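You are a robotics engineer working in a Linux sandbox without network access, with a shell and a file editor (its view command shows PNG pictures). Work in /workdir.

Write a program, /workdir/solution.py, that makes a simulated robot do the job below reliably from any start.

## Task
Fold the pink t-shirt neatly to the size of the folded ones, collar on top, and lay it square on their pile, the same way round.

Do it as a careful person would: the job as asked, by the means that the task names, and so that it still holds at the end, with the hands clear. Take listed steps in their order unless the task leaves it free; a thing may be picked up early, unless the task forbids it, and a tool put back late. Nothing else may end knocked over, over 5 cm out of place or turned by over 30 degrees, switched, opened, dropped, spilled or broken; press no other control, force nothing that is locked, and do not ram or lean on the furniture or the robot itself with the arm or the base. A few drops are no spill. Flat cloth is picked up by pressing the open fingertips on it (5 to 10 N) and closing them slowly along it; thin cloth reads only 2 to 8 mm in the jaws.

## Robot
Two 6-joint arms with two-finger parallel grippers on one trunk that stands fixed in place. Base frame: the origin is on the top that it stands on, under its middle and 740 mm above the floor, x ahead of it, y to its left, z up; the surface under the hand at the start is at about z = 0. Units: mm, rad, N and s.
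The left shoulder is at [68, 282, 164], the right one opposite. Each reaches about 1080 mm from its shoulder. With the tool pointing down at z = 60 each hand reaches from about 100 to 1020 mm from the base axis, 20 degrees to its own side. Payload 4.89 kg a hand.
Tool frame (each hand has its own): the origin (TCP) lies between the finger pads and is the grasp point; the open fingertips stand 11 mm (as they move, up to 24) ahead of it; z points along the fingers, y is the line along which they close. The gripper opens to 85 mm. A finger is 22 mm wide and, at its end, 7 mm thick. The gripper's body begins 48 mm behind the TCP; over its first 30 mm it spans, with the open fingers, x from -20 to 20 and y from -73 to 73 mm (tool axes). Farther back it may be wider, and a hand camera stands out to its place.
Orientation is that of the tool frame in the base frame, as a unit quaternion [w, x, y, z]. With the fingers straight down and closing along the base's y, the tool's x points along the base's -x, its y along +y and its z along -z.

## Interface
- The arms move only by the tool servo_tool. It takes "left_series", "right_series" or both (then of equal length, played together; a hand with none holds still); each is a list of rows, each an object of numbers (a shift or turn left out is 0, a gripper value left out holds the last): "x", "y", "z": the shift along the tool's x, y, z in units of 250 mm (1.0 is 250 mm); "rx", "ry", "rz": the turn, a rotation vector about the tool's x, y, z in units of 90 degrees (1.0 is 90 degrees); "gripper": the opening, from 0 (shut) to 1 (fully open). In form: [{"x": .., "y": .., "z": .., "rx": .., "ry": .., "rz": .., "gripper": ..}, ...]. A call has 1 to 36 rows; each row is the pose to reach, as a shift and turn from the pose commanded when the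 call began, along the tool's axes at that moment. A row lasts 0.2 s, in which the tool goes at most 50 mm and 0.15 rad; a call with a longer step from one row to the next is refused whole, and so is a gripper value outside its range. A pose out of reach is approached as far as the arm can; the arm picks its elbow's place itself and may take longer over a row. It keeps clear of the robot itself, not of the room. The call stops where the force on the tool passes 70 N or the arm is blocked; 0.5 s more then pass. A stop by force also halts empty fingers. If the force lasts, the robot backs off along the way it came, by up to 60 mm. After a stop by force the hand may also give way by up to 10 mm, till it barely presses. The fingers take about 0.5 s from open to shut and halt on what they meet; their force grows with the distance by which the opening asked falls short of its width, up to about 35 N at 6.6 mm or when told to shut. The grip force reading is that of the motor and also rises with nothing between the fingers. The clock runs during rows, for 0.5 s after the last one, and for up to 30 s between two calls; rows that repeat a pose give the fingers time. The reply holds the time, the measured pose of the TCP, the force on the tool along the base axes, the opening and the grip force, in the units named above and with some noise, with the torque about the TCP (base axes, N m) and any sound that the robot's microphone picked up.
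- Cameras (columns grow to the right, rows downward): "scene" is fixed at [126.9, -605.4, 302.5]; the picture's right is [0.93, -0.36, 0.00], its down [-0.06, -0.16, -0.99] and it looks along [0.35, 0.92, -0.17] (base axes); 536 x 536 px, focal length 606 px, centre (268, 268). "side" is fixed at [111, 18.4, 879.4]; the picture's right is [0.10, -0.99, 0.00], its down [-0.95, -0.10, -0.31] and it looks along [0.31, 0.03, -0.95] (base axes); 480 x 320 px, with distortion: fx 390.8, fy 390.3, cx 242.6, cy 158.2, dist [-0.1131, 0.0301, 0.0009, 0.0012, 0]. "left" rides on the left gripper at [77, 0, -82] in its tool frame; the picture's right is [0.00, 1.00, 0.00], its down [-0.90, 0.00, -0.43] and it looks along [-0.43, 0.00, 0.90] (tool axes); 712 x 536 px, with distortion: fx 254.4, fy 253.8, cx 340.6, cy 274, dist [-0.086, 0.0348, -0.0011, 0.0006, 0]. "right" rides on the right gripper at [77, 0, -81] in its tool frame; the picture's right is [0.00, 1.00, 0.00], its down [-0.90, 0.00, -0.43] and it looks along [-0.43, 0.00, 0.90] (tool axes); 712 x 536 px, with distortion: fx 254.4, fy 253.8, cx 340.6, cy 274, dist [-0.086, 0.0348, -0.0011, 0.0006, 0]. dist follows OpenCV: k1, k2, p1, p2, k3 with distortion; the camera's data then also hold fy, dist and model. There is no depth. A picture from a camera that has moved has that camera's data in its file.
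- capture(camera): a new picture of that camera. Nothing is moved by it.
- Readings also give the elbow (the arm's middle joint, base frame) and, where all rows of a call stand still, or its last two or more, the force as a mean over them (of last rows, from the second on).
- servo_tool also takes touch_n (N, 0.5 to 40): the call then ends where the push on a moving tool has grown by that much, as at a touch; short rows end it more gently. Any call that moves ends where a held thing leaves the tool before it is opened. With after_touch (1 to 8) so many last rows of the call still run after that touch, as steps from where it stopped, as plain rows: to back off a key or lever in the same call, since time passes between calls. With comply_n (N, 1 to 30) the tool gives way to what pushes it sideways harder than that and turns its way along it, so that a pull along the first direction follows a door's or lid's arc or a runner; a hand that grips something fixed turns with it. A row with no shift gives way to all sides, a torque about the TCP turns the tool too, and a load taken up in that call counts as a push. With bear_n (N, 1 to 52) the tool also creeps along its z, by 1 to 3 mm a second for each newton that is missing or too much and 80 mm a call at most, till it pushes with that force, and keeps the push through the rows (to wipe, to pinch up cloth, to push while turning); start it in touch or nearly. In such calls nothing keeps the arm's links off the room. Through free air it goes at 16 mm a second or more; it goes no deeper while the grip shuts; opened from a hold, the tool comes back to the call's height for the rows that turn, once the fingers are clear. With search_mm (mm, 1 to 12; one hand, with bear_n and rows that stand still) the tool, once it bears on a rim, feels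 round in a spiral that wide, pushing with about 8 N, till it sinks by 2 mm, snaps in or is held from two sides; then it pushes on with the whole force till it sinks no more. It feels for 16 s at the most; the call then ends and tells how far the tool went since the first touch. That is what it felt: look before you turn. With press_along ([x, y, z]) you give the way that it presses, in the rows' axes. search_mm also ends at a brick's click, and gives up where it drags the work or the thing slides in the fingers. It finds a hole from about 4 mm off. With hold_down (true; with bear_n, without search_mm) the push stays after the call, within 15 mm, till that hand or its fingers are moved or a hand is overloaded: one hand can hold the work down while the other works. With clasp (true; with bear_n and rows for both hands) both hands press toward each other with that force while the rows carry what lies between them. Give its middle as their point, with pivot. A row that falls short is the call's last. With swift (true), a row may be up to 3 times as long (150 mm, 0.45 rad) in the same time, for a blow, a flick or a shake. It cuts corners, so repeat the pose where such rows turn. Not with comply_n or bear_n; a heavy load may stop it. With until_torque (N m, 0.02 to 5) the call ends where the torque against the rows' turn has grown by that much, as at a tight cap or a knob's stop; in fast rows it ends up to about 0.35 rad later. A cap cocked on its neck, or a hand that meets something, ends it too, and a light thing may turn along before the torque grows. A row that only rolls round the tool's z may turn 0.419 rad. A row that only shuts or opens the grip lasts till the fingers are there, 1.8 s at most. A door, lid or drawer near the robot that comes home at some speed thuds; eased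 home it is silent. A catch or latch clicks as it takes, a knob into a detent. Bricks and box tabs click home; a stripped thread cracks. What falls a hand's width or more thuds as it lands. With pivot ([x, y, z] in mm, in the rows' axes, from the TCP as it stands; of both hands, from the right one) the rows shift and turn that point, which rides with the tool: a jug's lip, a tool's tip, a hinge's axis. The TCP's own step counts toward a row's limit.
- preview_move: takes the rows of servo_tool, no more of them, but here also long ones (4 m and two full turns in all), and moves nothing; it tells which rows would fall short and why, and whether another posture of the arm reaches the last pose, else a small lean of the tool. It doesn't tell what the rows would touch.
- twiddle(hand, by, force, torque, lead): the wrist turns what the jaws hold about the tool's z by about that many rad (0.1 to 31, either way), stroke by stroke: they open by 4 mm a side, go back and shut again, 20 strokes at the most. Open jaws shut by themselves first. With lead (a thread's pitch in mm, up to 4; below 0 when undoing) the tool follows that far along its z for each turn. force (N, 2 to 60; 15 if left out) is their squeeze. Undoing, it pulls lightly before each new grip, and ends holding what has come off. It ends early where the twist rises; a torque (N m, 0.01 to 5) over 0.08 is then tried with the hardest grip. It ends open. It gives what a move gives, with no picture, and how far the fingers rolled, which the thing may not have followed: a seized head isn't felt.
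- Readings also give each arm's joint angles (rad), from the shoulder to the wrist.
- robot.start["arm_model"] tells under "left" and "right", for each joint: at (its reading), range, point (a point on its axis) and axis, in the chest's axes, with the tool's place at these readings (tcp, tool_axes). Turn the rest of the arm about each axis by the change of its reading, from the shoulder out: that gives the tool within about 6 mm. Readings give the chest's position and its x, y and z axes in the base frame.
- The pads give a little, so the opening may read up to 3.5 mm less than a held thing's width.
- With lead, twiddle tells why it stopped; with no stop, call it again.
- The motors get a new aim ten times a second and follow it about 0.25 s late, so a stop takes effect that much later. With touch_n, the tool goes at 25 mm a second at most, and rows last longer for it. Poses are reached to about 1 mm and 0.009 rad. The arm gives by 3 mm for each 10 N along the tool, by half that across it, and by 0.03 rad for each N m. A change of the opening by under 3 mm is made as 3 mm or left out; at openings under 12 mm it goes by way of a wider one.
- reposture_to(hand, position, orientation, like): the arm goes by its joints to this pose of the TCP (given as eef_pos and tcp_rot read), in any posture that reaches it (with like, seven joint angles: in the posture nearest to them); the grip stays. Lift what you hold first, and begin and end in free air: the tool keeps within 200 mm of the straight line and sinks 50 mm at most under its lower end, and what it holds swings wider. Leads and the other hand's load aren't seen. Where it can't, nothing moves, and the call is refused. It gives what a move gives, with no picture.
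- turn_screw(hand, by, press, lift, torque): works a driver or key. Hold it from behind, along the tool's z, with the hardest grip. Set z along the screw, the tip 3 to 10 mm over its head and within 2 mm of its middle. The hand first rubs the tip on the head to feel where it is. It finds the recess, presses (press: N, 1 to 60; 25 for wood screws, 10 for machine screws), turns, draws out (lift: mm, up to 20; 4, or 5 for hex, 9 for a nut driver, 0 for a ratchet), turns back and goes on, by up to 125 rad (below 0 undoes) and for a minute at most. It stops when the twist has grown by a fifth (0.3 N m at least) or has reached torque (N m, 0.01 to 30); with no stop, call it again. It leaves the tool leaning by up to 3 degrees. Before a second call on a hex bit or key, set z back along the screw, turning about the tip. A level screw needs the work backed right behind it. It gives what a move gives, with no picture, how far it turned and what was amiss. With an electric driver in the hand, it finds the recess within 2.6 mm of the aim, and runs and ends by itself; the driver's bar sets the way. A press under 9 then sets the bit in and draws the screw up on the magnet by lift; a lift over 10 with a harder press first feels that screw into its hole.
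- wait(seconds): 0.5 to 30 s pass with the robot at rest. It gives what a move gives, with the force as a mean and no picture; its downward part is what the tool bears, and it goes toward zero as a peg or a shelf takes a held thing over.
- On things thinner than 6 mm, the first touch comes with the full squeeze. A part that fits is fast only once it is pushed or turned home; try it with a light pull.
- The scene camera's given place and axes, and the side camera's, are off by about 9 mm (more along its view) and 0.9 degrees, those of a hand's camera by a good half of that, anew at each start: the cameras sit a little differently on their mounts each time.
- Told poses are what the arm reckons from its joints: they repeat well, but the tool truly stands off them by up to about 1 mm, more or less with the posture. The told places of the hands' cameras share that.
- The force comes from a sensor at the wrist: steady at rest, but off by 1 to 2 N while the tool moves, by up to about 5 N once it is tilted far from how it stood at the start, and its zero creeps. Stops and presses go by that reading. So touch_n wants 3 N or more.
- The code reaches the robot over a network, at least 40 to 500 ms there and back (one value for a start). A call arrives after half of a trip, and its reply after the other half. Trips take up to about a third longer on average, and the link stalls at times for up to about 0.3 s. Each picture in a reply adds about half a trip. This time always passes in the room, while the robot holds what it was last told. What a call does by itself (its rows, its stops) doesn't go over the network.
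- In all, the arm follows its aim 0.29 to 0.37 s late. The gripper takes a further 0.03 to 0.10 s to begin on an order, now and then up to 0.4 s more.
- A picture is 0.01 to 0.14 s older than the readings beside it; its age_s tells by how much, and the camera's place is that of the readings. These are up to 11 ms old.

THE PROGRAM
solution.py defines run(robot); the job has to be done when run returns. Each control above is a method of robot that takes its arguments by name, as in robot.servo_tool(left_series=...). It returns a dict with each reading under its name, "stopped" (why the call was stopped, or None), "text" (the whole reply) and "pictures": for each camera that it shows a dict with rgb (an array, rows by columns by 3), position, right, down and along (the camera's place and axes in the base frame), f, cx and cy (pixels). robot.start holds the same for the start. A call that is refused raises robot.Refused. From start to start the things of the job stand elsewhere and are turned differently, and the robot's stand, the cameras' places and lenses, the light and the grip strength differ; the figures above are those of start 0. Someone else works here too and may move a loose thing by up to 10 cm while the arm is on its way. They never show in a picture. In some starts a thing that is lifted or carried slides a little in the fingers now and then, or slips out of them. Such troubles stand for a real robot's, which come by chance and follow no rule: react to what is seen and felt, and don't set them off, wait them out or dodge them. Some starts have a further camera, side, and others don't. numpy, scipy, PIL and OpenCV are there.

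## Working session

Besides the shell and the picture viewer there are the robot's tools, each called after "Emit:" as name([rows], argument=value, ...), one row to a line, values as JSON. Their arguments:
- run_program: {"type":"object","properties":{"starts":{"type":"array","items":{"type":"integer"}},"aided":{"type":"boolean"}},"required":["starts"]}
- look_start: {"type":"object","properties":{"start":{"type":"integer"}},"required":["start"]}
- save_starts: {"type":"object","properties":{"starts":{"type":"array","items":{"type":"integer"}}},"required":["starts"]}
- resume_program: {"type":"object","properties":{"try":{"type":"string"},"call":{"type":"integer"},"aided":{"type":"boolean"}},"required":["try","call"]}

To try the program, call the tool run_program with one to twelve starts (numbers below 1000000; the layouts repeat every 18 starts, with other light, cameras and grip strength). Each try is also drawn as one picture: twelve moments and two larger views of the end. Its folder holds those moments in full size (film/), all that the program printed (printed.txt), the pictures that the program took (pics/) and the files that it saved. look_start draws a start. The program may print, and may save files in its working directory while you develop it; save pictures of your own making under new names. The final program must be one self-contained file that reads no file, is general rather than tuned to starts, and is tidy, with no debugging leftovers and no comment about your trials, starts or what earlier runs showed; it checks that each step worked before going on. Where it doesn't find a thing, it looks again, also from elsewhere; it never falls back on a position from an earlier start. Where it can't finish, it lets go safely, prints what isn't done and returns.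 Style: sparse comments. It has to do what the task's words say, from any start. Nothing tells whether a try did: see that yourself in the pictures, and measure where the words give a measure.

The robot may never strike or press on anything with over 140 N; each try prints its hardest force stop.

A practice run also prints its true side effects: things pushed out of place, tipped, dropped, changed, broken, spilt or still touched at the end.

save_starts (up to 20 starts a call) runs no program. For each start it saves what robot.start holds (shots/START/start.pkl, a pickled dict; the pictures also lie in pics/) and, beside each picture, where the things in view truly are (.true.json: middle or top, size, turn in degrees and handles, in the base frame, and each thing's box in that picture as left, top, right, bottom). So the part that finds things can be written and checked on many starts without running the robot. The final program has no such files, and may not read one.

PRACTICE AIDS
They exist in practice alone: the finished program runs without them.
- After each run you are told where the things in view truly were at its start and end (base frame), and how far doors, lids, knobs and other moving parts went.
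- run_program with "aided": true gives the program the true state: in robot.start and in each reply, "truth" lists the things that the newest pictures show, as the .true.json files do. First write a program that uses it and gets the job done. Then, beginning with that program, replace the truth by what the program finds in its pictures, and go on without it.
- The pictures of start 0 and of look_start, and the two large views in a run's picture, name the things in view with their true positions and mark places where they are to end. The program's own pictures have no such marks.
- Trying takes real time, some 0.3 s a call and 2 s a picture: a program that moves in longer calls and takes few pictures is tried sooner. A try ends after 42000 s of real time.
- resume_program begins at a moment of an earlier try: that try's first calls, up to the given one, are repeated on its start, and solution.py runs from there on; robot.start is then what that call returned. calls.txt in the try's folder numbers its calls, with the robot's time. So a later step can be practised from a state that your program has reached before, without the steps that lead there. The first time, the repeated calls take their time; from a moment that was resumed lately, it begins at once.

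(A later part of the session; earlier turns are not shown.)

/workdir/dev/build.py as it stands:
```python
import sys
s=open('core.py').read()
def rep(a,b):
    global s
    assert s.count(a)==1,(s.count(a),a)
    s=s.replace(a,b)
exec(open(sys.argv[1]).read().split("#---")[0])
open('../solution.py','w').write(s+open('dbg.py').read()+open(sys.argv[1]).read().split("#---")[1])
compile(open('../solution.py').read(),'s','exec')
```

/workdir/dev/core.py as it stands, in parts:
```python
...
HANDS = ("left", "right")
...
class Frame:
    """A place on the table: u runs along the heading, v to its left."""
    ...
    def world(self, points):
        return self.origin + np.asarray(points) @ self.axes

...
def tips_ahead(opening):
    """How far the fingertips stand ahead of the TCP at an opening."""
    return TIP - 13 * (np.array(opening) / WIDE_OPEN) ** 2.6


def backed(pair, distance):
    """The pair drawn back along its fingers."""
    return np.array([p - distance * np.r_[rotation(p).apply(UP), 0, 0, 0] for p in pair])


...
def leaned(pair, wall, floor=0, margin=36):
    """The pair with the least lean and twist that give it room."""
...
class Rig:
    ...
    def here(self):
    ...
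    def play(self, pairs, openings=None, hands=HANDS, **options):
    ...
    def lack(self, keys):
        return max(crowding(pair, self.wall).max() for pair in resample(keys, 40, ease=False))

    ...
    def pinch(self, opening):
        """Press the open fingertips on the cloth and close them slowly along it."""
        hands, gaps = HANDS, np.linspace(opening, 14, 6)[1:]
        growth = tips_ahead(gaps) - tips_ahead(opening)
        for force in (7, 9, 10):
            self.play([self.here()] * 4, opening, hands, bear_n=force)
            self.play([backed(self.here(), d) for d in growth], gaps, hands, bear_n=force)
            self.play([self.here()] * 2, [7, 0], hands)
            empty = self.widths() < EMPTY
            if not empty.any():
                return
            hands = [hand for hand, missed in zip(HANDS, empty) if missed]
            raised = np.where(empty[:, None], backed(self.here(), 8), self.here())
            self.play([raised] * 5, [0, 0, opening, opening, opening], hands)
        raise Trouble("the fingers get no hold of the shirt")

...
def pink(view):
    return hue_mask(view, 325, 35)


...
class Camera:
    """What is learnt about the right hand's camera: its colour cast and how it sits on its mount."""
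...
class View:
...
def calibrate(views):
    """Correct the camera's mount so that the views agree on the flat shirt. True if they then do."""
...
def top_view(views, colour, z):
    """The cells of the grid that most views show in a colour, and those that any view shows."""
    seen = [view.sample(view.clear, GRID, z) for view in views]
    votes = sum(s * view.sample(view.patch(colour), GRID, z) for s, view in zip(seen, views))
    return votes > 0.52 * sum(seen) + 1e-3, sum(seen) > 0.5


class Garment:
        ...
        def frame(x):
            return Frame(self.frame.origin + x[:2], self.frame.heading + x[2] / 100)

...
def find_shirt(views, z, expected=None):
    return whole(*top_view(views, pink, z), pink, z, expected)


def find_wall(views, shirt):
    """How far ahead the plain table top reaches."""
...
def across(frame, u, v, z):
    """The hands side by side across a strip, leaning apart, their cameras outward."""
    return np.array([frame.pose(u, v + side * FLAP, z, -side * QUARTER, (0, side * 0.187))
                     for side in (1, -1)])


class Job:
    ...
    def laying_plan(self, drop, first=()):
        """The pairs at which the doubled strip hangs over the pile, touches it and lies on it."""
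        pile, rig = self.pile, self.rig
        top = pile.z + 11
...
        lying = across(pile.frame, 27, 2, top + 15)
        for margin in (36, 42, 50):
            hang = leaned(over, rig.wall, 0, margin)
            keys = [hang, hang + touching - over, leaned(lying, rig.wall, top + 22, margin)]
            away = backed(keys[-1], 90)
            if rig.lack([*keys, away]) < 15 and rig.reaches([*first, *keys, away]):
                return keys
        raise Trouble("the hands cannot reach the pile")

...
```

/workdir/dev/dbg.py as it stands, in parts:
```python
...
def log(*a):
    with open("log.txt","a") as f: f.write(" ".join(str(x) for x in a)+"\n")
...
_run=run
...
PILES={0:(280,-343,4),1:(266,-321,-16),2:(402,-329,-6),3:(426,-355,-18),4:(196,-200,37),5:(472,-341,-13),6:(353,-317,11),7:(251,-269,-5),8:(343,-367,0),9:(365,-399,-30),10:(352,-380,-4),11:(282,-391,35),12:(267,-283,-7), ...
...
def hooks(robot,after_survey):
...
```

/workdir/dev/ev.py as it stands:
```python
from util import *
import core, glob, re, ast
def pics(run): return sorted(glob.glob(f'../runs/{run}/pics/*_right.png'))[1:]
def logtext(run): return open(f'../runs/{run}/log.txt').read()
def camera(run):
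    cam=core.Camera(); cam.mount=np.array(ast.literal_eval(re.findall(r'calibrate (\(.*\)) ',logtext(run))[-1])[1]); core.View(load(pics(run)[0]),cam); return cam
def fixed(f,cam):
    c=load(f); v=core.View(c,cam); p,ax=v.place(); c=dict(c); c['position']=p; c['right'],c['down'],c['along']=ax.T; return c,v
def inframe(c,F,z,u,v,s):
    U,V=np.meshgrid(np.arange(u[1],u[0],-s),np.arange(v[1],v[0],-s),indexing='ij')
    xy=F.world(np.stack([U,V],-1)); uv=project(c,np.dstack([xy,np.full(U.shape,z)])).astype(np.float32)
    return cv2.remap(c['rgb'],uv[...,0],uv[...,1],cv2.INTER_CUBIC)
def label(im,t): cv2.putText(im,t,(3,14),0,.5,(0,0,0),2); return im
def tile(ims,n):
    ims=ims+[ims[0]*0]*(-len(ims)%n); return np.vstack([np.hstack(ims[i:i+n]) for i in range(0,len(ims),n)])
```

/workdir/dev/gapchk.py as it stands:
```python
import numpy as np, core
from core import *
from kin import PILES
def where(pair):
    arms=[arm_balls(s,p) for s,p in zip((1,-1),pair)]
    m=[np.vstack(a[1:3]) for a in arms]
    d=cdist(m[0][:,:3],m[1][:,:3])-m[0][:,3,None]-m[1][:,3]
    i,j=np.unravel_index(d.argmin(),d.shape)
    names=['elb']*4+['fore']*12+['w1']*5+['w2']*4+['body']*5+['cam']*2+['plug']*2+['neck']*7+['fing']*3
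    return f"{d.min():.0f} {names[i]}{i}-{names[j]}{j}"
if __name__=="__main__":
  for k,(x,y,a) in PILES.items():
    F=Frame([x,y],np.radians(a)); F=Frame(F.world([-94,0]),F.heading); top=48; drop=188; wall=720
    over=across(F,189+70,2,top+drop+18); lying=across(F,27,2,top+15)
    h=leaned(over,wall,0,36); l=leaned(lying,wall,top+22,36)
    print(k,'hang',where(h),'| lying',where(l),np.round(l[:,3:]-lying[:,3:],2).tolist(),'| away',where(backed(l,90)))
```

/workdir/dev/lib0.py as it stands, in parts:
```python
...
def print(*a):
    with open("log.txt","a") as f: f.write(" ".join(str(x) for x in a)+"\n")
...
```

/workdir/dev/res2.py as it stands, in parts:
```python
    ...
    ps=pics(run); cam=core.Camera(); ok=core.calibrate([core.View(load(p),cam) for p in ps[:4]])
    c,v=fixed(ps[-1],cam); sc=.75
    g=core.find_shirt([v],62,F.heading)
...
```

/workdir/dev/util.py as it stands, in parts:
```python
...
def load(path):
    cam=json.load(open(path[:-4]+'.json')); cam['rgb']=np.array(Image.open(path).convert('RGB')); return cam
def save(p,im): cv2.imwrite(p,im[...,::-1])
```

```bash
cd /workdir/dev; grep -v "^#\|capture" ../runs/014_start56/log.txt | cut -c1-150 | sed -n 7,30p; for f in ../runs/014_*/log.txt; do grep -o "real [0-9]*" $f | awk '{print $2}' | sort -rn | head -3 | tr '\n' ' '; echo -n "| "; done
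```

```text
20 servo_tool 17  t 40.0 real 8  ([519, -1, 88], [-1, -1, 1], 35.9, 0) ([202, -52, 88], [1, 0, 0], 35.9, 0)
22 servo_tool 3  t 42.3 real 6  ([520, -2, 31], [0, -1, 0], 35.9, 0) ([201, -52, 30], [0, 0, 0], 35.9, 0)
23 servo_tool 4 7 t 44.1 real 32  ([521, -2, 25], [-1, 0, 6], 35.9, 0) ([202, -52, 25], [-2, -2, 10], 36.9, 1)
24 servo_tool 5 7 t 47.0 real 133  ([520, -2, 26], [0, 1, 7], 14.0, 1) ([202, -52, 26], [1, 0, 7], 13.3, 1)
25 servo_tool 2  t 53.4 real 267  ([520, -3, 26], [0, 0, 7], 6.0, 4) ([201, -52, 26], [1, 0, 7], 3.9, 20)
26 servo_tool 3  t 55.6 real 73  ([520, 6, 60], [0, 0, 0], 3.1, 22) ([199, -46, 62], [1, 0, -2], 3.9, 19)
27 servo_tool 12  t 59.0 real 147  ([544, -24, 346], [-1, 0, 0], 3.1, 23) ([218, -24, 345], [0, 0, -1], 3.9, 19)
28 servo_tool 12  t 62.4 real 150  ([544, 182, 186], [-1, 0, 0], 3.1, 23) ([221, 183, 187], [0, 0, -1], 3.9, 19)
29 servo_tool 12  t 65.8 real 109  ([543, -21, 36], [0, 0, 0], 3.1, 23) ([220, -22, 37], [1, 0, 0], 3.6, 19)
30 servo_tool 8  t 68.6 real 51  ([542, -57, 118], [0, 0, 0], 60.1, 0) ([218, -57, 120], [0, 0, -1], 60.1, 0)
32 servo_tool 20  t 74.0 real 10  ([453, 272, 404], [0, 0, 0], 85.3, 0) ([394, 86, 344], [0, 0, 0], 84.8, 0)
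35 servo_tool 19  t 79.8 real 8  ([386, 115, 88], [0, 0, 0], 58.0, 0) ([386, 3, 87], [0, 0, 0], 58.0, 0)
38 servo_tool 3  t 82.9 real 3  ([386, 115, 87], [0, 0, 1], 58.0, 0) ([385, 2, 88], [0, 0, 0], 58.0, 0)
40 servo_tool 4  t 85.3 real 14  ([386, 104, 29], [0, 0, 1], 58.0, 0) ([384, 12, 29], [0, 0, 0], 58.0, 0)
41 servo_tool 4 7 t 87.1 real 47  ([386, 104, 25], [0, 0, 4], 58.5, 1) ([385, 13, 24], [-1, -2, 8], 58.8, 2)
42 servo_tool 5 7 t 89.5 real 85  ([386, 103, 29], [1, -1, 8], 14.3, 3) ([385, 13, 29], [1, 1, 6], 14.8, 2)
43 servo_tool 2  t 95.9 real 461  ([387, 103, 29], [0, -1, 8], 8.3, 8) ([385, 14, 29], [0, 1, 6], 7.5, 20)
44 servo_tool 3  t 97.5 real 133  ([388, 104, 66], [0, -1, 0], 8.1, 7) ([386, 13, 65], [0, 0, 0], 6.8, 19)
45 servo_tool 8  t 100.0 real 138  ([408, 105, 275], [0, -1, 0], 8.1, 7) ([404, 12, 274], [1, 0, -1], 6.8, 19)
46 servo_tool 17  t 104.4 real 197  ([570, -300, 272], [0, 0, 1], 8.1, 7) ([561, -392, 274], [0, 0, 0], 6.8, 19)
48 servo_tool 14  t 109.0 real 169  ([340, -277, 78], [1, -1, 2], 8.1, 8) ([330, -367, 79], [2, 0, 2], 7.3, 19)
49 servo_tool 8  t 111.6 real 76  ([337, -260, 166], [0, 0, 0], 60.1, 0) ([323, -382, 166], [1, -1, -1], 60.1, 0)
51 servo_tool 24  t 117.8 real 12  ([450, 270, 404], [0, 0, 0], 85.3, 0) ([402, -300, 343], [0, 0, 0], 85.3, 0)
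54 servo_tool 36  t 127.1 real 15  ([450, 270, 404], [0, 0, 0], 85.3, 0) ([420, -171, 213], [0, 0, 0], 85.3, 0)
273 240 210 | 262 234 196 | 274 269 263 | 392 258 221 | 353 314 199 | 343 274 215 | 274 258 216 | 461 267 197 | 242 241 231 | 369 262 227 | 383 268 199 | 413 263 226 | 
```

```bash
cd /workdir/dev; python - <<'E'
s=open('core.py').read()
def rep(a,b):
    global s
    assert s.count(a)==1,(s.count(a),a)
    s=s.replace(a,b)
rep("""        hands, gaps = HANDS, np.linspace(opening, 14, 6)[1:]
        growth = tips_ahead(gaps) - tips_ahead(opening)
        for force in (7, 9, 10):
            self.play([self.here()] * 4, opening, hands, bear_n=force)
            self.play([backed(self.here(), d) for d in growth], gaps, hands, bear_n=force)
            self.play([self.here()] * 2, [7, 0], hands)
""","""        hands, stages = HANDS, np.linspace(opening, 14, 7)
        for force in (7, 9, 10):
            self.play([self.here()] * 4, opening, hands, bear_n=force)
            for start, *widths in (stages[:4], stages[3:]):
                growth = tips_ahead(widths) - tips_ahead(start)
                self.play([backed(self.here(), d) for d in growth], widths, hands, bear_n=force)
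            for width in (7, 0):
                self.play([self.here()], width, hands)
""")
rep("""            keys = [hang, hang + touching - over, leaned(lying, rig.wall, top + 22, margin)]
""","""            keys = [hang, hang + touching - over]
            keys += [leaned(pair, rig.wall, top + 22, margin)
                     for pair in (0.4 * touching + 0.6 * lying, lying)]
""")
rep('''"""The pairs at which the doubled strip hangs over the pile, touches it and lies on it."""''','''"""The pairs from where the doubled strip hangs over the pile to where it lies on it."""''')
open('core.py','w').write(s)
E
cat > gap4.py <<'E'
from gapchk import *
import time
class R: start={}
for k,(x,y,a) in PILES.items():
    j=Job(R); j.rig.wall=720; j.rig.reaches=lambda k:True
    class P: pass
    p=P(); F=Frame([x,y],np.radians(a)); p.frame=Frame(F.world([-94,0]),F.heading); p.z=37; p.length=189; j.pile=p
    t=time.time(); keys=j.laying_plan(188); print(k,round(j.rig.lack([*keys,backed(keys[-1],90)]),1),np.round(keys[-1][:,4:],2).tolist(),round(time.time()-t,1))
E
python gap4.py
cat > x7.py <<'E'
#---
def dev(robot):
    hooks(robot,lambda j,k: log("# variant",k,f"L{k}")); _run(robot)
E
python build.py x7.py
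```

```text
0 8.5 [[0.44, 0.48], [0.15, 0.23]] 1.8
1 3.6 [[0.14, 0.35], [0.42, 0.09]] 1.8
2 0.0 [[0.02, 0.19], [-0.02, -0.19]] 0.8
3 0.0 [[0.06, 0.18], [-0.06, -0.18]] 0.8
4 0.6 [[-0.03, 0.49], [0.04, 0.15]] 1.0
5 0.0 [[0.04, 0.18], [-0.04, -0.18]] 0.9
6 1.3 [[0.0, 0.23], [0.11, -0.09]] 1.0
7 3.4 [[0.02, 0.35], [0.29, 0.11]] 2.0
8 0.0 [[0.22, 0.38], [0.15, -0.04]] 1.1
9 0.0 [[0.1, 0.18], [-0.0, -0.15]] 4.4
10 0.0 [[0.2, 0.25], [0.13, -0.09]] 1.9
11 8.4 [[0.29, 0.74], [0.53, 0.49]] 1.3
12 4.8 [[0.01, 0.27], [0.31, 0.06]] 0.9
13 2.2 [[0.14, 0.33], [0.09, -0.02]] 0.9
14 6.7 [[0.22, 0.52], [0.2, 0.17]] 2.0
15 2.5 [[0.42, 0.44], [0.4, 0.09]] 1.8
16 0.0 [[0.26, 0.39], [0.25, 0.04]] 1.0
17 4.4 [[0.19, 0.27], [0.21, -0.17]] 1.7
```

Emit:
run_program(starts=[191,209,227,194,212,181,199,184,202,180,195,193], aided=true)

```text
start 191: the program ran to its end; ended at 127 s after 61 calls; force stops 0; side effects: none; picture: runs/022_start191/film.png
truly, at the start (base frame, mm): pink t-shirt middle [449.0, 14.0, 2.0], its own corners (two of the hem, then the upper outer ends) [[251.0, 174.0, 2.0], [237.0, -127.0, 2.0], [539.0, -221.0, 3.0], [560.0, 239.0, 3.0]], the middle of its top edge [629.0, 6.0, 2.0], 100% lying open
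truly, at the end (base frame, mm): pink t-shirt middle [278.0, -397.0, 56.0], its own corners (two of the hem, then the upper outer ends) [[333.0, -307.0, 45.0], [350.0, -375.0, 53.0], [293.0, -346.0, 55.0], [317.0, -396.0, 58.0]], the middle of its top edge [365.0, -349.0, 43.0], 27% lying open; folded t-shirt middle [282.0, -391.0, 30.0], turned -55.0 degrees; folded t-shirt middle [289.0, -396.0, 10.0], turned -58.0 degrees
Done: edges within 7 mm and size within 7 mm of the pile's

start 209: the program ran to its end; ended at 133 s after 61 calls; force stops 0; side effects: none; picture: runs/022_start209/film.png
truly, at the start (base frame, mm): pink t-shirt middle [449.0, 14.0, 2.0], its own corners (two of the hem, then the upper outer ends) [[251.0, 174.0, 2.0], [237.0, -127.0, 2.0], [539.0, -221.0, 3.0], [560.0, 239.0, 3.0]], the middle of its top edge [629.0, 6.0, 2.0], 100% lying open; folded t-shirt middle [282.0, -391.0, 30.0], turned -55.0 degrees; folded t-shirt middle [289.0, -396.0, 10.0], turned -58.0 degrees
truly, at the end (base frame, mm): pink t-shirt middle [277.0, -395.0, 53.0], its own corners (two of the hem, then the upper outer ends) [[328.0, -327.0, 48.0], [372.0, -392.0, 50.0], [300.0, -340.0, 57.0], [312.0, -392.0, 46.0]], the middle of its top edge [370.0, -350.0, 42.0], 29% lying open; folded t-shirt middle [282.0, -391.0, 30.0], turned -55.0 degrees; folded t-shirt middle [289.0, -396.0, 10.0], turned -58.0 degrees
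Done: edges within 13 mm and size within 17 mm of the pile's

start 227: the program ran to its end; ended at 122 s after 61 calls; force stops 0; side effects: none; picture: runs/022_start227/film.png
truly, at the start (base frame, mm): pink t-shirt middle [449.0, 14.0, 2.0], its own corners (two of the hem, then the upper outer ends) [[251.0, 174.0, 2.0], [237.0, -127.0, 2.0], [539.0, -221.0, 3.0], [560.0, 239.0, 3.0]], the middle of its top edge [629.0, 6.0, 2.0], 100% lying open; folded t-shirt middle [282.0, -391.0, 30.0], turned -55.0 degrees; folded t-shirt middle [289.0, -396.0, 10.0], turned -58.0 degrees
truly, at the end (base frame, mm): pink t-shirt middle [278.0, -398.0, 55.0], its own corners (two of the hem, then the upper outer ends) [[334.0, -312.0, 45.0], [371.0, -390.0, 47.0], [285.0, -339.0, 58.0], [307.0, -374.0, 52.0]], the middle of its top edge [362.0, -345.0, 42.0], 27% lying open; folded t-shirt middle [282.0, -391.0, 30.0], turned -55.0 degrees; folded t-shirt middle [289.0, -396.0, 10.0], turned -58.0 degrees
Done: edges within 12 mm and size within 14 mm of the pile's

start 194: the program ran to its end; ended at 117 s after 61 calls; force stops 0; side effects: none; picture: runs/022_start194/film.png
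truly, at the start (base frame, mm): pink t-shirt middle [414.0, 55.0, 2.0], its own corners (two of the hem, then the upper outer ends) [[162.0, 89.0, 2.0], [306.0, -175.0, 2.0], [613.0, -98.0, 3.0], [393.0, 306.0, 3.0]], the middle of its top edge [572.0, 142.0, 2.0], 100% lying open; folded t-shirt middle [264.0, -293.0, 30.0], turned -84.0 degrees; folded t-shirt middle [271.0, -296.0, 10.0], turned -86.0 degrees
truly, at the end (base frame, mm): pink t-shirt middle [256.0, -295.0, 54.0], its own corners (two of the hem, then the upper outer ends) [[345.0, -244.0, 47.0], [350.0, -330.0, 52.0], [297.0, -253.0, 62.0], [295.0, -269.0, 49.0]], the middle of its top edge [354.0, -289.0, 48.0], 27% lying open; folded t-shirt middle [263.0, -293.0, 30.0], turned -84.0 degrees; folded t-shirt middle [271.0, -296.0, 10.0], turned -86.0 degrees
Done: edges within 11 mm and size within 9 mm of the pile's

start 212: the program ran to its end; ended at 117 s after 61 calls; force stops 0; side effects: none; picture: runs/022_start212/film.png
truly, at the start (base frame, mm): pink t-shirt middle [414.0, 55.0, 2.0], its own corners (two of the hem, then the upper outer ends) [[162.0, 89.0, 2.0], [306.0, -175.0, 2.0], [613.0, -98.0, 3.0], [393.0, 306.0, 3.0]], the middle of its top edge [572.0, 142.0, 2.0], 100% lying open; folded t-shirt middle [264.0, -293.0, 30.0], turned -84.0 degrees; folded t-shirt middle [271.0, -296.0, 10.0], turned -86.0 degrees
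truly, at the end (base frame, mm): pink t-shirt middle [259.0, -297.0, 54.0], its own corners (two of the hem, then the upper outer ends) [[351.0, -239.0, 45.0], [353.0, -338.0, 52.0], [301.0, -258.0, 64.0], [301.0, -273.0, 54.0]], the middle of its top edge [356.0, -287.0, 42.0], 28% lying open; folded t-shirt middle [263.0, -293.0, 30.0], turned -84.0 degrees; folded t-shirt middle [271.0, -296.0, 10.0], turned -86.0 degrees
Done: edges within 10 mm and size within 14 mm of the pile's

start 181: the program ran to its end; ended at 144 s after 63 calls; force stops 0; side effects: none; picture: runs/022_start181/film.png
truly, at the start (base frame, mm): pink t-shirt middle [388.0, 73.0, 2.0], its own corners (two of the hem, then the upper outer ends) [[144.0, 142.0, 2.0], [249.0, -140.0, 3.0], [563.0, -108.0, 3.0], [403.0, 323.0, 3.0]], the middle of its top edge [557.0, 135.0, 2.0], 100% lying open; folded t-shirt middle [266.0, -321.0, 30.0], turned -106.0 degrees; folded t-shirt middle [267.0, -330.0, 10.0], turned -108.0 degrees
truly, at the end (base frame, mm): pink t-shirt middle [260.0, -322.0, 54.0], its own corners (two of the hem, then the upper outer ends) [[374.0, -296.0, 47.0], [323.0, -374.0, 51.0], [312.0, -304.0, 53.0], [290.0, -360.0, 56.0]], the middle of its top edge [352.0, -352.0, 45.0], 28% lying open; folded t-shirt middle [266.0, -321.0, 30.0], turned -106.0 degrees; folded t-shirt middle [267.0, -330.0, 10.0], turned -108.0 degrees
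Done: edges within 10 mm and size within 12 mm of the pile's

start 199: the program ran to its end; ended at 128 s after 63 calls; force stops 0; side effects: none; picture: runs/022_start199/film.png
truly, at the start (base frame, mm): pink t-shirt middle [388.0, 73.0, 2.0], its own corners (two of the hem, then the upper outer ends) [[144.0, 142.0, 2.0], [249.0, -140.0, 3.0], [563.0, -108.0, 3.0], [403.0, 323.0, 3.0]], the middle of its top edge [557.0, 135.0, 2.0], 100% lying open
truly, at the end (base frame, mm): pink t-shirt middle [259.0, -322.0, 54.0], its own corners (two of the hem, then the upper outer ends) [[367.0, -295.0, 47.0], [329.0, -393.0, 52.0], [306.0, -297.0, 53.0], [301.0, -351.0, 52.0]], the middle of its top edge [351.0, -353.0, 43.0], 28% lying open; folded t-shirt middle [266.0, -321.0, 30.0], turned -106.0 degrees; folded t-shirt middle [267.0, -330.0, 10.0], turned -108.0 degrees
Done: edges within 11 mm and size within 12 mm of the pile's

start 184: the program ran to its end; ended at 114 s after 61 calls; force stops 0; side effects: none; picture: runs/022_start184/film.png
truly, at the start (base frame, mm): pink t-shirt middle [426.0, 107.0, 2.0], its own corners (two of the hem, then the upper outer ends) [[197.0, 218.0, 2.0], [251.0, -78.0, 2.0], [566.0, -101.0, 3.0], [483.0, 351.0, 3.0]], the middle of its top edge [603.0, 139.0, 2.0], 100% lying open
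truly, at the end (base frame, mm): pink t-shirt middle [196.0, -206.0, 53.0], its own corners (two of the hem, then the upper outer ends) [[242.0, -114.0, 46.0], [286.0, -181.0, 48.0], [199.0, -145.0, 57.0], [242.0, -198.0, 49.0]], the middle of its top edge [277.0, -147.0, 42.0], 28% lying open; folded t-shirt middle [203.0, -206.0, 10.0], turned -56.0 degrees; folded t-shirt middle [196.0, -200.0, 30.0], turned -53.0 degrees
Done: edges within 12 mm and size within 9 mm of the pile's

start 202: the program ran to its end; ended at 116 s after 61 calls; force stops 0; side effects: none; picture: runs/022_start202/film.png
truly, at the start (base frame, mm): pink t-shirt middle [426.0, 107.0, 2.0], its own corners (two of the hem, then the upper outer ends) [[197.0, 218.0, 2.0], [251.0, -78.0, 2.0], [566.0, -101.0, 3.0], [483.0, 351.0, 3.0]], the middle of its top edge [603.0, 139.0, 2.0], 100% lying open
truly, at the end (base frame, mm): pink t-shirt middle [194.0, -204.0, 53.0], its own corners (two of the hem, then the upper outer ends) [[239.0, -112.0, 46.0], [293.0, -196.0, 56.0], [211.0, -146.0, 53.0], [234.0, -207.0, 53.0]], the middle of its top edge [274.0, -144.0, 42.0], 29% lying open; folded t-shirt middle [203.0, -206.0, 10.0], turned -56.0 degrees; folded t-shirt middle [196.0, -200.0, 30.0], turned -53.0 degrees
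Done: edges within 11 mm and size within 11 mm of the pile's

start 180: the program ran to its end; ended at 137 s after 63 calls; force stops 0; side effects: none; picture: runs/022_start180/film.png
truly, at the start (base frame, mm): pink t-shirt middle [378.0, 42.0, 2.0], its own corners (two of the hem, then the upper outer ends) [[150.0, 155.0, 2.0], [201.0, -141.0, 2.0], [516.0, -168.0, 3.0], [438.0, 286.0, 3.0]], the middle of its top edge [555.0, 72.0, 2.0], 100% lying open; folded t-shirt middle [280.0, -343.0, 30.0], turned -86.0 degrees; folded t-shirt middle [287.0, -348.0, 10.0], turned -88.0 degrees
truly, at the end (base frame, mm): pink t-shirt middle [276.0, -345.0, 53.0], its own corners (two of the hem, then the upper outer ends) [[362.0, -299.0, 46.0], [361.0, -379.0, 50.0], [326.0, -317.0, 52.0], [320.0, -359.0, 50.0]], the middle of its top edge [374.0, -342.0, 42.0], 29% lying open; folded t-shirt middle [280.0, -343.0, 30.0], turned -86.0 degrees; folded t-shirt middle [287.0, -348.0, 10.0], turned -88.0 degrees
Done: edges within 11 mm and size within 15 mm of the pile's

start 195: the program ran to its end; ended at 124 s after 62 calls; force stops 0; side effects: none; picture: runs/022_start195/film.png
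truly, at the start (base frame, mm): pink t-shirt middle [347.0, 38.0, 2.0], its own corners (two of the hem, then the upper outer ends) [[141.0, 188.0, 2.0], [142.0, -113.0, 2.0], [448.0, -192.0, 3.0], [447.0, 268.0, 3.0]], the middle of its top edge [527.0, 39.0, 2.0], 100% lying open; folded t-shirt middle [310.0, -401.0, 30.0], turned -90.0 degrees; folded t-shirt middle [316.0, -407.0, 10.0], turned -92.0 degrees
truly, at the end (base frame, mm): pink t-shirt middle [306.0, -403.0, 54.0], its own corners (two of the hem, then the upper outer ends) [[402.0, -352.0, 46.0], [391.0, -451.0, 52.0], [354.0, -372.0, 54.0], [351.0, -423.0, 47.0]], the middle of its top edge [403.0, -405.0, 43.0], 27% lying open; folded t-shirt middle [309.0, -400.0, 30.0], turned -90.0 degrees; folded t-shirt middle [316.0, -407.0, 10.0], turned -92.0 degrees
Done: edges within 10 mm and size within 11 mm of the pile's

start 193: the program ran to its end; ended at 143 s after 63 calls; force stops 0; side effects: none; picture: runs/022_start193/film.png
truly, at the start (base frame, mm): pink t-shirt middle [315.0, 98.0, 2.0], its own corners (two of the hem, then the upper outer ends) [[162.0, 300.0, 2.0], [77.0, 11.0, 2.0], [347.0, -152.0, 3.0], [477.0, 290.0, 3.0]], the middle of its top edge [488.0, 47.0, 2.0], 100% lying open; folded t-shirt middle [258.0, -242.0, 30.0], turned -112.0 degrees; folded t-shirt middle [258.0, -251.0, 10.0], turned -114.0 degrees
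truly, at the end (base frame, mm): pink t-shirt middle [254.0, -244.0, 54.0], its own corners (two of the hem, then the upper outer ends) [[360.0, -240.0, 51.0], [315.0, -327.0, 51.0], [310.0, -240.0, 53.0], [298.0, -270.0, 46.0]], the middle of its top edge [343.0, -282.0, 48.0], 29% lying open; folded t-shirt middle [258.0, -242.0, 30.0], turned -112.0 degrees; folded t-shirt middle [258.0, -251.0, 10.0], turned -114.0 degrees
Done: edges within 14 mm and size within 16 mm of the pile's
```

```bash
cd /workdir/dev; cp core_021.py ../solution.py; sed -i 's/c,v=fixed(ps\[-1\],cam)/c,v=fixed(ps[int(sys.argv[2]) if len(sys.argv)>2 else -1],cam)/' res2.py; python res2.py 022 -2; for f in ../runs/022_*/log.txt; do grep -o "real [0-9]*" $f | awk '{print $2}' | sort -rn | head -2 | tr '\n' ' '; echo -n "| "; done; echo; grep -v "^#\|capture" ../runs/022_start191/log.txt | cut -c1-150 | sed -n 8,32p
```

```text
180 True 12 u -93 104 v -99 91 L 197 W 189 out (5, 6) fill 0.77 turn -2.6
181 True 12 u -100 106 v -96 86 L 206 W 182 out (3, 5) fill 0.77 turn -2.6
184 True 12 u -91 110 v -95 87 L 201 W 181 out (3, 7) fill 0.8 turn 0.6
191 True 12 u -88 103 v -95 87 L 191 W 182 out (6, 11) fill 0.73 turn -4.9
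193 True 12 u -95 108 v -102 88 L 203 W 190 out (8, 6) fill 0.75 turn -2.5
194 True 12 u -99 103 v -96 83 L 202 W 179 out (8, 1) fill 0.78 turn -3.0
195 True 12 u -96 105 v -94 83 L 201 W 177 out (8, 3) fill 0.76 turn -4.8
199 True 12 u -98 107 v -95 86 L 204 W 182 out (6, 3) fill 0.77 turn -1.5
202 True 12 u -96 107 v -98 86 L 203 W 184 out (6, 3) fill 0.78 turn -1.5
209 True 12 u -93 106 v -102 88 L 199 W 190 out (12, 7) fill 0.72 turn -6.3
212 True 12 u -98 106 v -95 83 L 205 W 179 out (7, 1) fill 0.78 turn -3.5
227 True 12 u -95 103 v -100 88 L 198 W 188 out (10, 8) fill 0.72 turn -5.0
371 243 | 414 280 | 240 227 | 337 268 | 234 206 | 483 276 | 344 277 | 305 205 | 338 308 | 412 262 | 288 267 | 408 278 | 
22 servo_tool 4  t 39.3 real 7  ([590, -73, 29], [0, 0, 0], 36.1, 0) ([268, -59, 30], [0, 0, 0], 36.1, 0)
23 servo_tool 4 7 t 40.9 real 42  ([591, -74, 25], [-2, 1, 8], 36.4, 0) ([268, -59, 25], [-1, -1, 10], 36.4, 1)
24 servo_tool 3 7 t 42.9 real 82  ([591, -73, 26], [-1, 0, 6], 23.2, 1) ([268, -59, 26], [-1, 0, 6], 25.2, 1)
25 servo_tool 3 7 t 49.6 real 268  ([591, -74, 27], [-2, 1, 8], 13.7, 1) ([268, -59, 26], [0, 1, 6], 14.0, 0)
26 servo_tool 1  t 51.4 real 83  ([591, -74, 27], [0, -1, 6], 7.3, 0) ([268, -59, 26], [1, 1, 5], 6.7, 2)
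27 servo_tool 1  t 52.7 real 55  ([591, -73, 27], [0, 0, 8], 3.1, 31) ([268, -59, 26], [1, 0, 5], 3.6, 33)
28 servo_tool 3  t 54.1 real 57  ([591, -66, 60], [-1, 0, 0], 3.1, 31) ([268, -52, 62], [0, 0, 0], 3.6, 34)
29 servo_tool 11  t 57.1 real 103  ([543, -28, 345], [-1, 0, -1], 3.1, 31) ([218, -27, 345], [1, 0, 0], 3.6, 34)
30 servo_tool 13  t 60.6 real 142  ([543, 181, 184], [-1, 0, 0], 3.1, 31) ([220, 180, 184], [0, 0, -1], 3.6, 34)
31 servo_tool 12  t 64.1 real 123  ([543, -20, 36], [1, 0, 0], 3.1, 31) ([219, -21, 37], [-1, 1, -1], 3.6, 33)
32 servo_tool 8  t 66.8 real 52  ([544, -55, 119], [2, -1, 0], 59.9, 0) ([218, -56, 120], [0, 1, -1], 60.5, 0)
34 servo_tool 20  t 71.8 real 10  ([450, 270, 403], [-1, 0, 0], 84.8, 0) ([393, 89, 343], [0, 0, 0], 85.1, 0)
37 servo_tool 19  t 77.1 real 10  ([388, 112, 89], [-1, 0, 0], 58.0, 0) ([386, 0, 88], [0, 0, 0], 58.5, 0)
40 servo_tool 3  t 80.6 real 3  ([387, 114, 87], [-2, 0, 0], 58.0, 0) ([386, 1, 88], [0, 0, 0], 58.5, 0)
42 servo_tool 4  t 82.6 real 16  ([386, 103, 28], [-1, 0, 0], 58.0, 0) ([385, 13, 28], [0, 0, 0], 58.5, 0)
43 servo_tool 4 7 t 84.2 real 53  ([388, 102, 25], [-3, 2, 7], 58.5, 2) ([385, 14, 24], [-1, -2, 8], 58.8, 2)
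44 servo_tool 3 7 t 85.9 real 66  ([387, 102, 28], [-2, -1, 8], 36.4, 2) ([386, 14, 28], [0, 1, 8], 35.6, 2)
45 servo_tool 3 7 t 87.5 real 55  ([387, 103, 30], [-1, -1, 7], 14.0, 2) ([386, 13, 29], [0, 1, 7], 14.3, 3)
46 servo_tool 1  t 88.8 real 45  ([387, 103, 30], [-1, -1, 7], 8.4, 9) ([386, 13, 29], [0, 1, 6], 9.5, 8)
47 servo_tool 1  t 94.6 real 337  ([387, 103, 30], [-1, -1, 7], 8.4, 9) ([386, 13, 30], [0, -1, 7], 7.3, 28)
48 servo_tool 3  t 96.0 real 82  ([389, 103, 66], [-2, -1, 0], 8.1, 8) ([387, 12, 66], [0, 1, -1], 6.7, 27)
49 servo_tool 8  t 98.5 real 144  ([407, 103, 275], [-2, -1, -1], 8.1, 8) ([405, 11, 275], [0, 1, -1], 6.7, 28)
50 servo_tool 15  t 102.3 real 161  ([390, -256, 278], [-1, -1, -1], 8.1, 7) ([443, -330, 277], [0, 0, 0], 6.7, 27)
52 servo_tool 15  t 106.5 real 212  ([212, -378, 77], [-1, 0, 2], 8.1, 7) ([264, -452, 77], [0, 2, 4], 6.7, 26)
53 servo_tool 8  t 108.9 real 81  ([227, -321, 139], [-4, 0, -1], 60.5, 0) ([300, -416, 147], [0, -1, 2], 60.8, 0)
```

View /workdir/view/a.png

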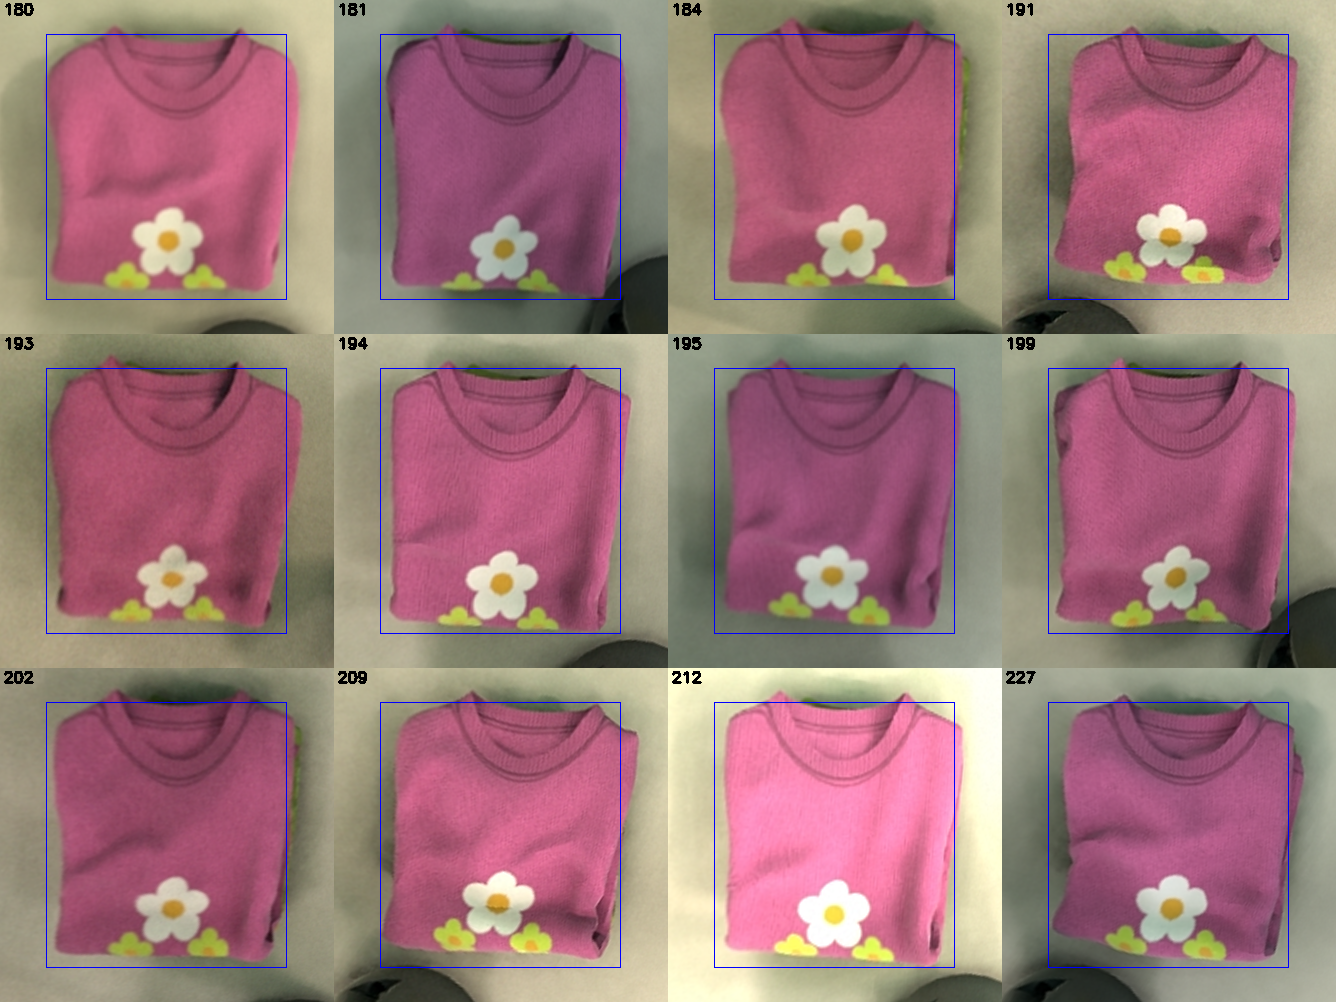

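```bash
cd /workdir/dev; grep -H "preview\|laying_plan" ../runs/022_*/log.txt | sed 's#../runs/022_start##; s#/log.txt##' | cut -c1-330; echo; grep -l "preview" ../runs/01[34]_*/log.txt | wc -l
```

```text
180:38 preview left hand would fall short: row 22, 23 (row 22: the arm would meet the other arm; short by 10.0 mm and 0.052 rad; no clear posture reaches the last pose from here; it does with the tool turned by [-0.489, 0.017, 0.192] rad about the base axes)
180:# laying_plan ([[-1.49, -0.01, 0.19], [1.65, 0.01, -0.19]], [[-1.5, 0.38, 0.59], [1.66, 0.15, 0.28]]) 14.4s
181:38 preview left hand would fall short: row 24 (row 24: the arm would meet the other arm; short by 21.0 mm and 0.035 rad; no clear posture reaches the last pose from here; it does with the tool turned by [-0.07, -0.227, 0.105] rad about the base axes)
181:# laying_plan ([[-1.85, 0.05, 0.18], [1.29, -0.05, -0.18]], [[-1.86, 0.04, 0.42], [1.27, 0.4, 0.17]]) 15.9s
184:# laying_plan ([[-0.94, -0.11, 0.15], [2.2, 0.11, -0.15]], [[-0.93, 0.01, 0.46], [2.22, 0.01, 0.11]]) 4.8s
191:# laying_plan ([[-0.97, -0.11, 0.15], [2.17, 0.11, -0.15]], [[-1.05, 0.25, 0.74], [2.17, 0.49, 0.47]]) 5.7s
193:38 preview right hand would fall short: row 20, 21, 22 (row 20: the arm would meet the robot's body; short by 5.0 mm and 0.017 rad; another posture of the arm reaches the last pose)
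193:# laying_plan ([[-1.95, 0.07, 0.17], [1.19, -0.07, -0.17]], [[-1.95, -0.03, 0.28], [1.21, 0.18, -0.03]]) 14.2s
194:# laying_plan ([[-1.46, -0.02, 0.19], [1.68, 0.02, -0.19]], [[-1.46, 0.18, 0.55], [1.68, 0.19, 0.19]]) 8.2s
195:# laying_plan ([[-1.57, -0.01, 0.2], [1.57, -0.0, -0.19]], [[-1.56, 0.35, 0.52], [1.57, 0.33, 0.17]]) 8.6s
199:38 preview right hand would fall short: row 22, 23 (row 22: the arm would meet the robot's body; short by 12.0 mm and 0.035 rad; another posture of the arm reaches the last pose)
199:# laying_plan ([[-1.85, 0.05, 0.18], [1.29, -0.05, -0.18]], [[-1.84, 0.04, 0.44], [1.28, 0.37, 0.17]]) 15.9s
202:# laying_plan ([[-0.93, -0.11, 0.15], [2.21, 0.11, -0.15]], [[-0.94, 0.01, 0.48], [2.2, 0.0, 0.12]]) 3.6s
209:# laying_plan ([[-0.96, -0.11, 0.15], [2.18, 0.11, -0.15]], [[-1.02, 0.25, 0.75], [2.18, 0.51, 0.5]]) 5.3s
212:# laying_plan ([[-1.46, -0.02, 0.19], [1.69, 0.02, -0.19]], [[-1.47, 0.25, 0.51], [1.69, 0.19, 0.16]]) 6.3s
227:# laying_plan ([[-0.97, -0.1, 0.16], [2.17, 0.11, -0.16]], [[-1.12, 0.33, 0.73], [2.17, 0.55, 0.45]]) 14.3s

0
```

```bash
cd /workdir/dev; python - <<'E'
s=open('core.py').read()
def rep(a,b):
    global s
    assert s.count(a)==1,(s.count(a),a)
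    s=s.replace(a,b)
rep("""            keys = [hang, hang + touching - over]
            keys += [leaned(pair, rig.wall, top + 22, margin)
                     for pair in (0.4 * touching + 0.6 * lying, lying)]
""","""            keys = [hang, hang + touching - over, leaned(lying, rig.wall, top + 22, margin)]
""")
rep('''"""The pairs from where the doubled strip hangs over the pile to where it lies on it."""''','''"""The pairs at which the doubled strip hangs over the pile, touches it and lies on it."""''')
rep("""        over = across(pile.frame, pile.length + 70, 6, top + drop + 18)
        touching = across(pile.frame, pile.length + 25, 6, top + drop - 28)
        lying = across(pile.frame, 27, 2, top + 15)
""","""        # Hands that lean to one side lay the cloth turned a little to the other.
        sideways = leaned(across(pile.frame, 27, 2, top + 15), rig.wall, top + 22)[:, 5].mean()
        aim = Frame(pile.frame.origin, pile.frame.heading + 0.13 * sideways)
        over = across(aim, pile.length + 70, 6, top + drop + 18)
        touching = across(aim, pile.length + 25, 6, top + drop - 28)
        lying = across(aim, 27, 2, top + 15)
""")
open('core.py','w').write(s)
E
python gap4.py; python build.py x7.py
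```

```text
0 1.4 [[0.41, 0.51], [0.1, 0.25]] 1.8
1 3.7 [[0.06, 0.39], [0.36, 0.13]] 1.2
2 0.0 [[0.02, 0.19], [-0.02, -0.19]] 0.8
3 0.0 [[0.06, 0.18], [-0.06, -0.18]] 0.7
4 1.6 [[0.08, 0.48], [0.04, 0.12]] 1.8
5 0.0 [[0.04, 0.18], [-0.04, -0.18]] 0.8
6 0.4 [[0.08, 0.32], [0.16, -0.16]] 1.9
7 0.1 [[0.01, 0.32], [0.35, 0.07]] 1.6
8 0.0 [[0.24, 0.28], [0.19, -0.06]] 1.8
9 0.0 [[0.09, 0.17], [0.01, -0.16]] 3.2
10 0.0 [[0.14, 0.29], [0.16, -0.07]] 2.9
11 9.7 [[0.29, 0.75], [0.53, 0.5]] 1.5
12 3.0 [[0.01, 0.32], [0.27, 0.06]] 1.5
13 0.0 [[0.11, 0.32], [0.08, -0.04]] 1.7
14 0.0 [[0.15, 0.56], [0.14, 0.19]] 1.8
15 0.2 [[0.26, 0.44], [0.46, 0.16]] 1.8
16 0.0 [[0.11, 0.41], [0.28, 0.12]] 2.0
17 5.1 [[-0.0, 0.39], [0.29, -0.05]] 2.0
```

```bash
cd /workdir/dev; cat > gap5.py <<'E'
from gapchk import *
from multiprocessing import Pool
class R: start={}
def one(a):
    k,seed=a; r=np.random.default_rng(seed); x,y,a=PILES[k]
    j=Job(R); j.rig.wall=720; n=[0]; lack=j.rig.lack; L=[]
    j.rig.reaches=lambda k:True
    j.rig.lack=lambda keys:(L.append(lack(keys)),L[-1])[1]
    class P: pass
    p=P(); F=Frame([x,y]+r.normal(0,2.5,2),np.radians(a+r.normal(0,1.5))); p.frame=Frame(F.world([-94,0]),F.heading); p.z=37+r.normal(0,2); p.length=189; j.pile=p
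    try: j.laying_plan(190+r.normal(0,3))
    except Trouble: return 'FAIL',L
    return len(L),round(float(L[-1]))
if __name__=="__main__":
    with Pool(4) as pool:
        for k in (11,0,17,14,1,4): print(k,pool.map(one,[(k,s) for s in range(20)]))
E
OMP_NUM_THREADS=1 python gap5.py; grep -h "find_wall" ../runs/022_*/log.txt | awk '{print $3}' | tr '\n' ' '
```

```text
11 [(1, 9), (1, 10), (1, 10), (1, 10), (1, 10), (1, 9), (1, 4), (1, 9), (1, 9), (1, 7), (1, 9), (1, 10), (1, 9), (1, 10), (1, 8), (1, 10), (1, 10), (1, 9), (1, 10), (1, 9)]
0 [(1, 1), (1, 2), (1, 2), (1, 2), (1, 2), (1, 1), (1, 0), (1, 3), (1, 1), (1, 0), (1, 0), (1, 2), (1, 3), (1, 4), (1, 2), (1, 2), (1, 2), (1, 2), (1, 1), (1, 1)]
17 [(1, 8), (1, 6), (1, 6), (1, 9), (1, 8), (1, 7), (1, 3), (1, 5), (1, 5), (1, 3), (1, 10), (1, 6), (1, 6), (1, 8), (1, 9), (1, 7), (1, 9), (1, 4), (1, 8), (1, 11)]
14 [(1, 0), (1, 0), (1, 0), (1, 0), (1, 0), (1, 0), (1, 0), (1, 0), (1, 0), (1, 0), (1, 0), (1, 0), (1, 0), (1, 0), (1, 0), (1, 0), (1, 0), (1, 0), (1, 0), (1, 0)]
1 [(1, 3), (1, 4), (1, 4), (1, 1), (1, 3), (1, 0), (1, 4), (1, 3), (1, 1), (1, 4), (1, 3), (1, 3), (1, 4), (1, 2), (1, 4), (1, 3), (1, 2), (1, 4), (1, 4), (1, 4)]
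4 [(1, 0), (1, 1), (1, 1), (1, 1), (1, 3), (1, 1), (1, 0), (1, 0), (1, 0), (1, 0), (1, 1), (1, 2), (1, 1), (1, 4), (1, 1), (1, 1), (1, 0), (1, 0), (1, 2), (1, 1)]
731.5 730.0 733.0 733.0 632.5 731.5 731.5 731.5 731.5 730.0 733.0 733.0 
```

```bash
cd /workdir/dev; cat > wallchk.py <<'E'
from ev import *
from multiprocessing import Pool
import pickle,os
def prep(run):
    ps=pics(run)
    if len(ps)<6: return None
    cam=core.Camera(); vs=[core.View(load(p),cam) for p in ps[:4]]
    if not core.calibrate(vs): return run,'nocal'
    sh=core.find_shirt(vs[:3],3)
    if not sh: return run,'noshirt'
    return run,core.find_wall(vs[:3],sh)
if __name__=="__main__":
    runs=[r.split('/')[-1] for n in ('012','013','014','015','016','021','022') for r in sorted(glob.glob(f'../runs/{n}_start*'))]
    with Pool(4) as p: R=[r for r in p.map(prep,runs) if r]
    print(len(R),[(r,w) for r,w in R if isinstance(w,str) or abs(w-731)>6])
E
OMP_NUM_THREADS=1 python wallchk.py
cat > wallv.py <<'E'
import sys
from ev import *
ims=[]
for run in sys.argv[1:]:
    ps=pics(run); cam=core.Camera(); vs=[core.View(load(p),cam) for p in ps[:4]]; core.calibrate(vs); vs=vs[:3]
    col,seen=core.top_view(vs,lambda v:v.coloured&~core.pink(v),0)
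    im=np.dstack([col*255,seen*120,seen*120]).astype(np.uint8)
    ims.append(np.hstack([cv2.resize(v.picture['rgb'],(356,268)) for v in vs]+[cv2.resize(np.ascontiguousarray(im.transpose(1,0,2)[::-1,::-1]),(356,268))]))
save('../view/b.png',np.vstack(ims))
E
python wallv.py 022_start193
```

```text
84 [('012_start24', np.float64(682.0)), ('013_start42', np.float64(682.0)), ('013_start52', np.float64(682.0)), ('014_start45', np.float64(632.5)), ('014_start49', np.float64(631.0)), ('015_start114', np.float64(682.0)), ('015_start117', np.float64(632.5)), ('016_start121', np.float64(631.0)), ('016_start124', np.float64(682.0)), ('021_start382372', np.float64(683.5)), ('021_start687847', np.float64(631.0)), ('021_start68787', np.float64(631.0)), ('022_start193', np.float64(632.5))]
```

View /workdir/view/b.png

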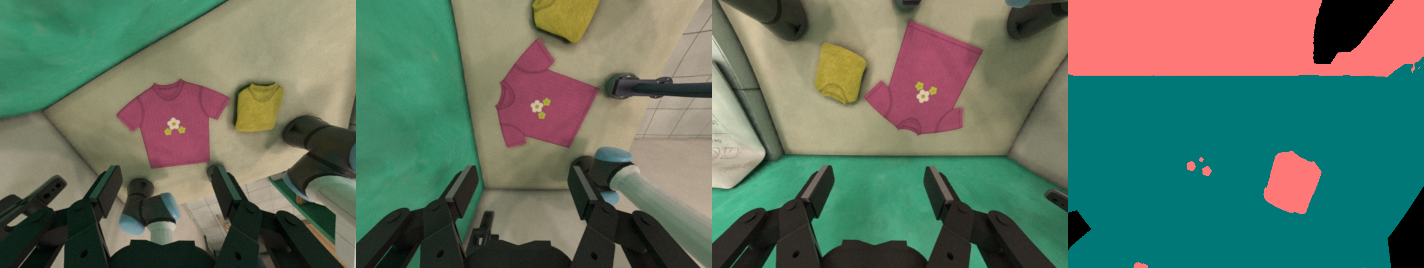

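```bash
cd /workdir/dev; cp core.py ../solution.py; cp core.py core_023.py; python -c "
import random; random.seed(11)
L=[11,11,14,1,4,0,15,13,12,7,17,16]
print([18*random.randrange(20,55000)+k for k in L])"
```

```text
[534017, 660701, 921920, 549649, 533362, 599418, 693267, 224383, 218190, 948679, 604241, 561598]
```

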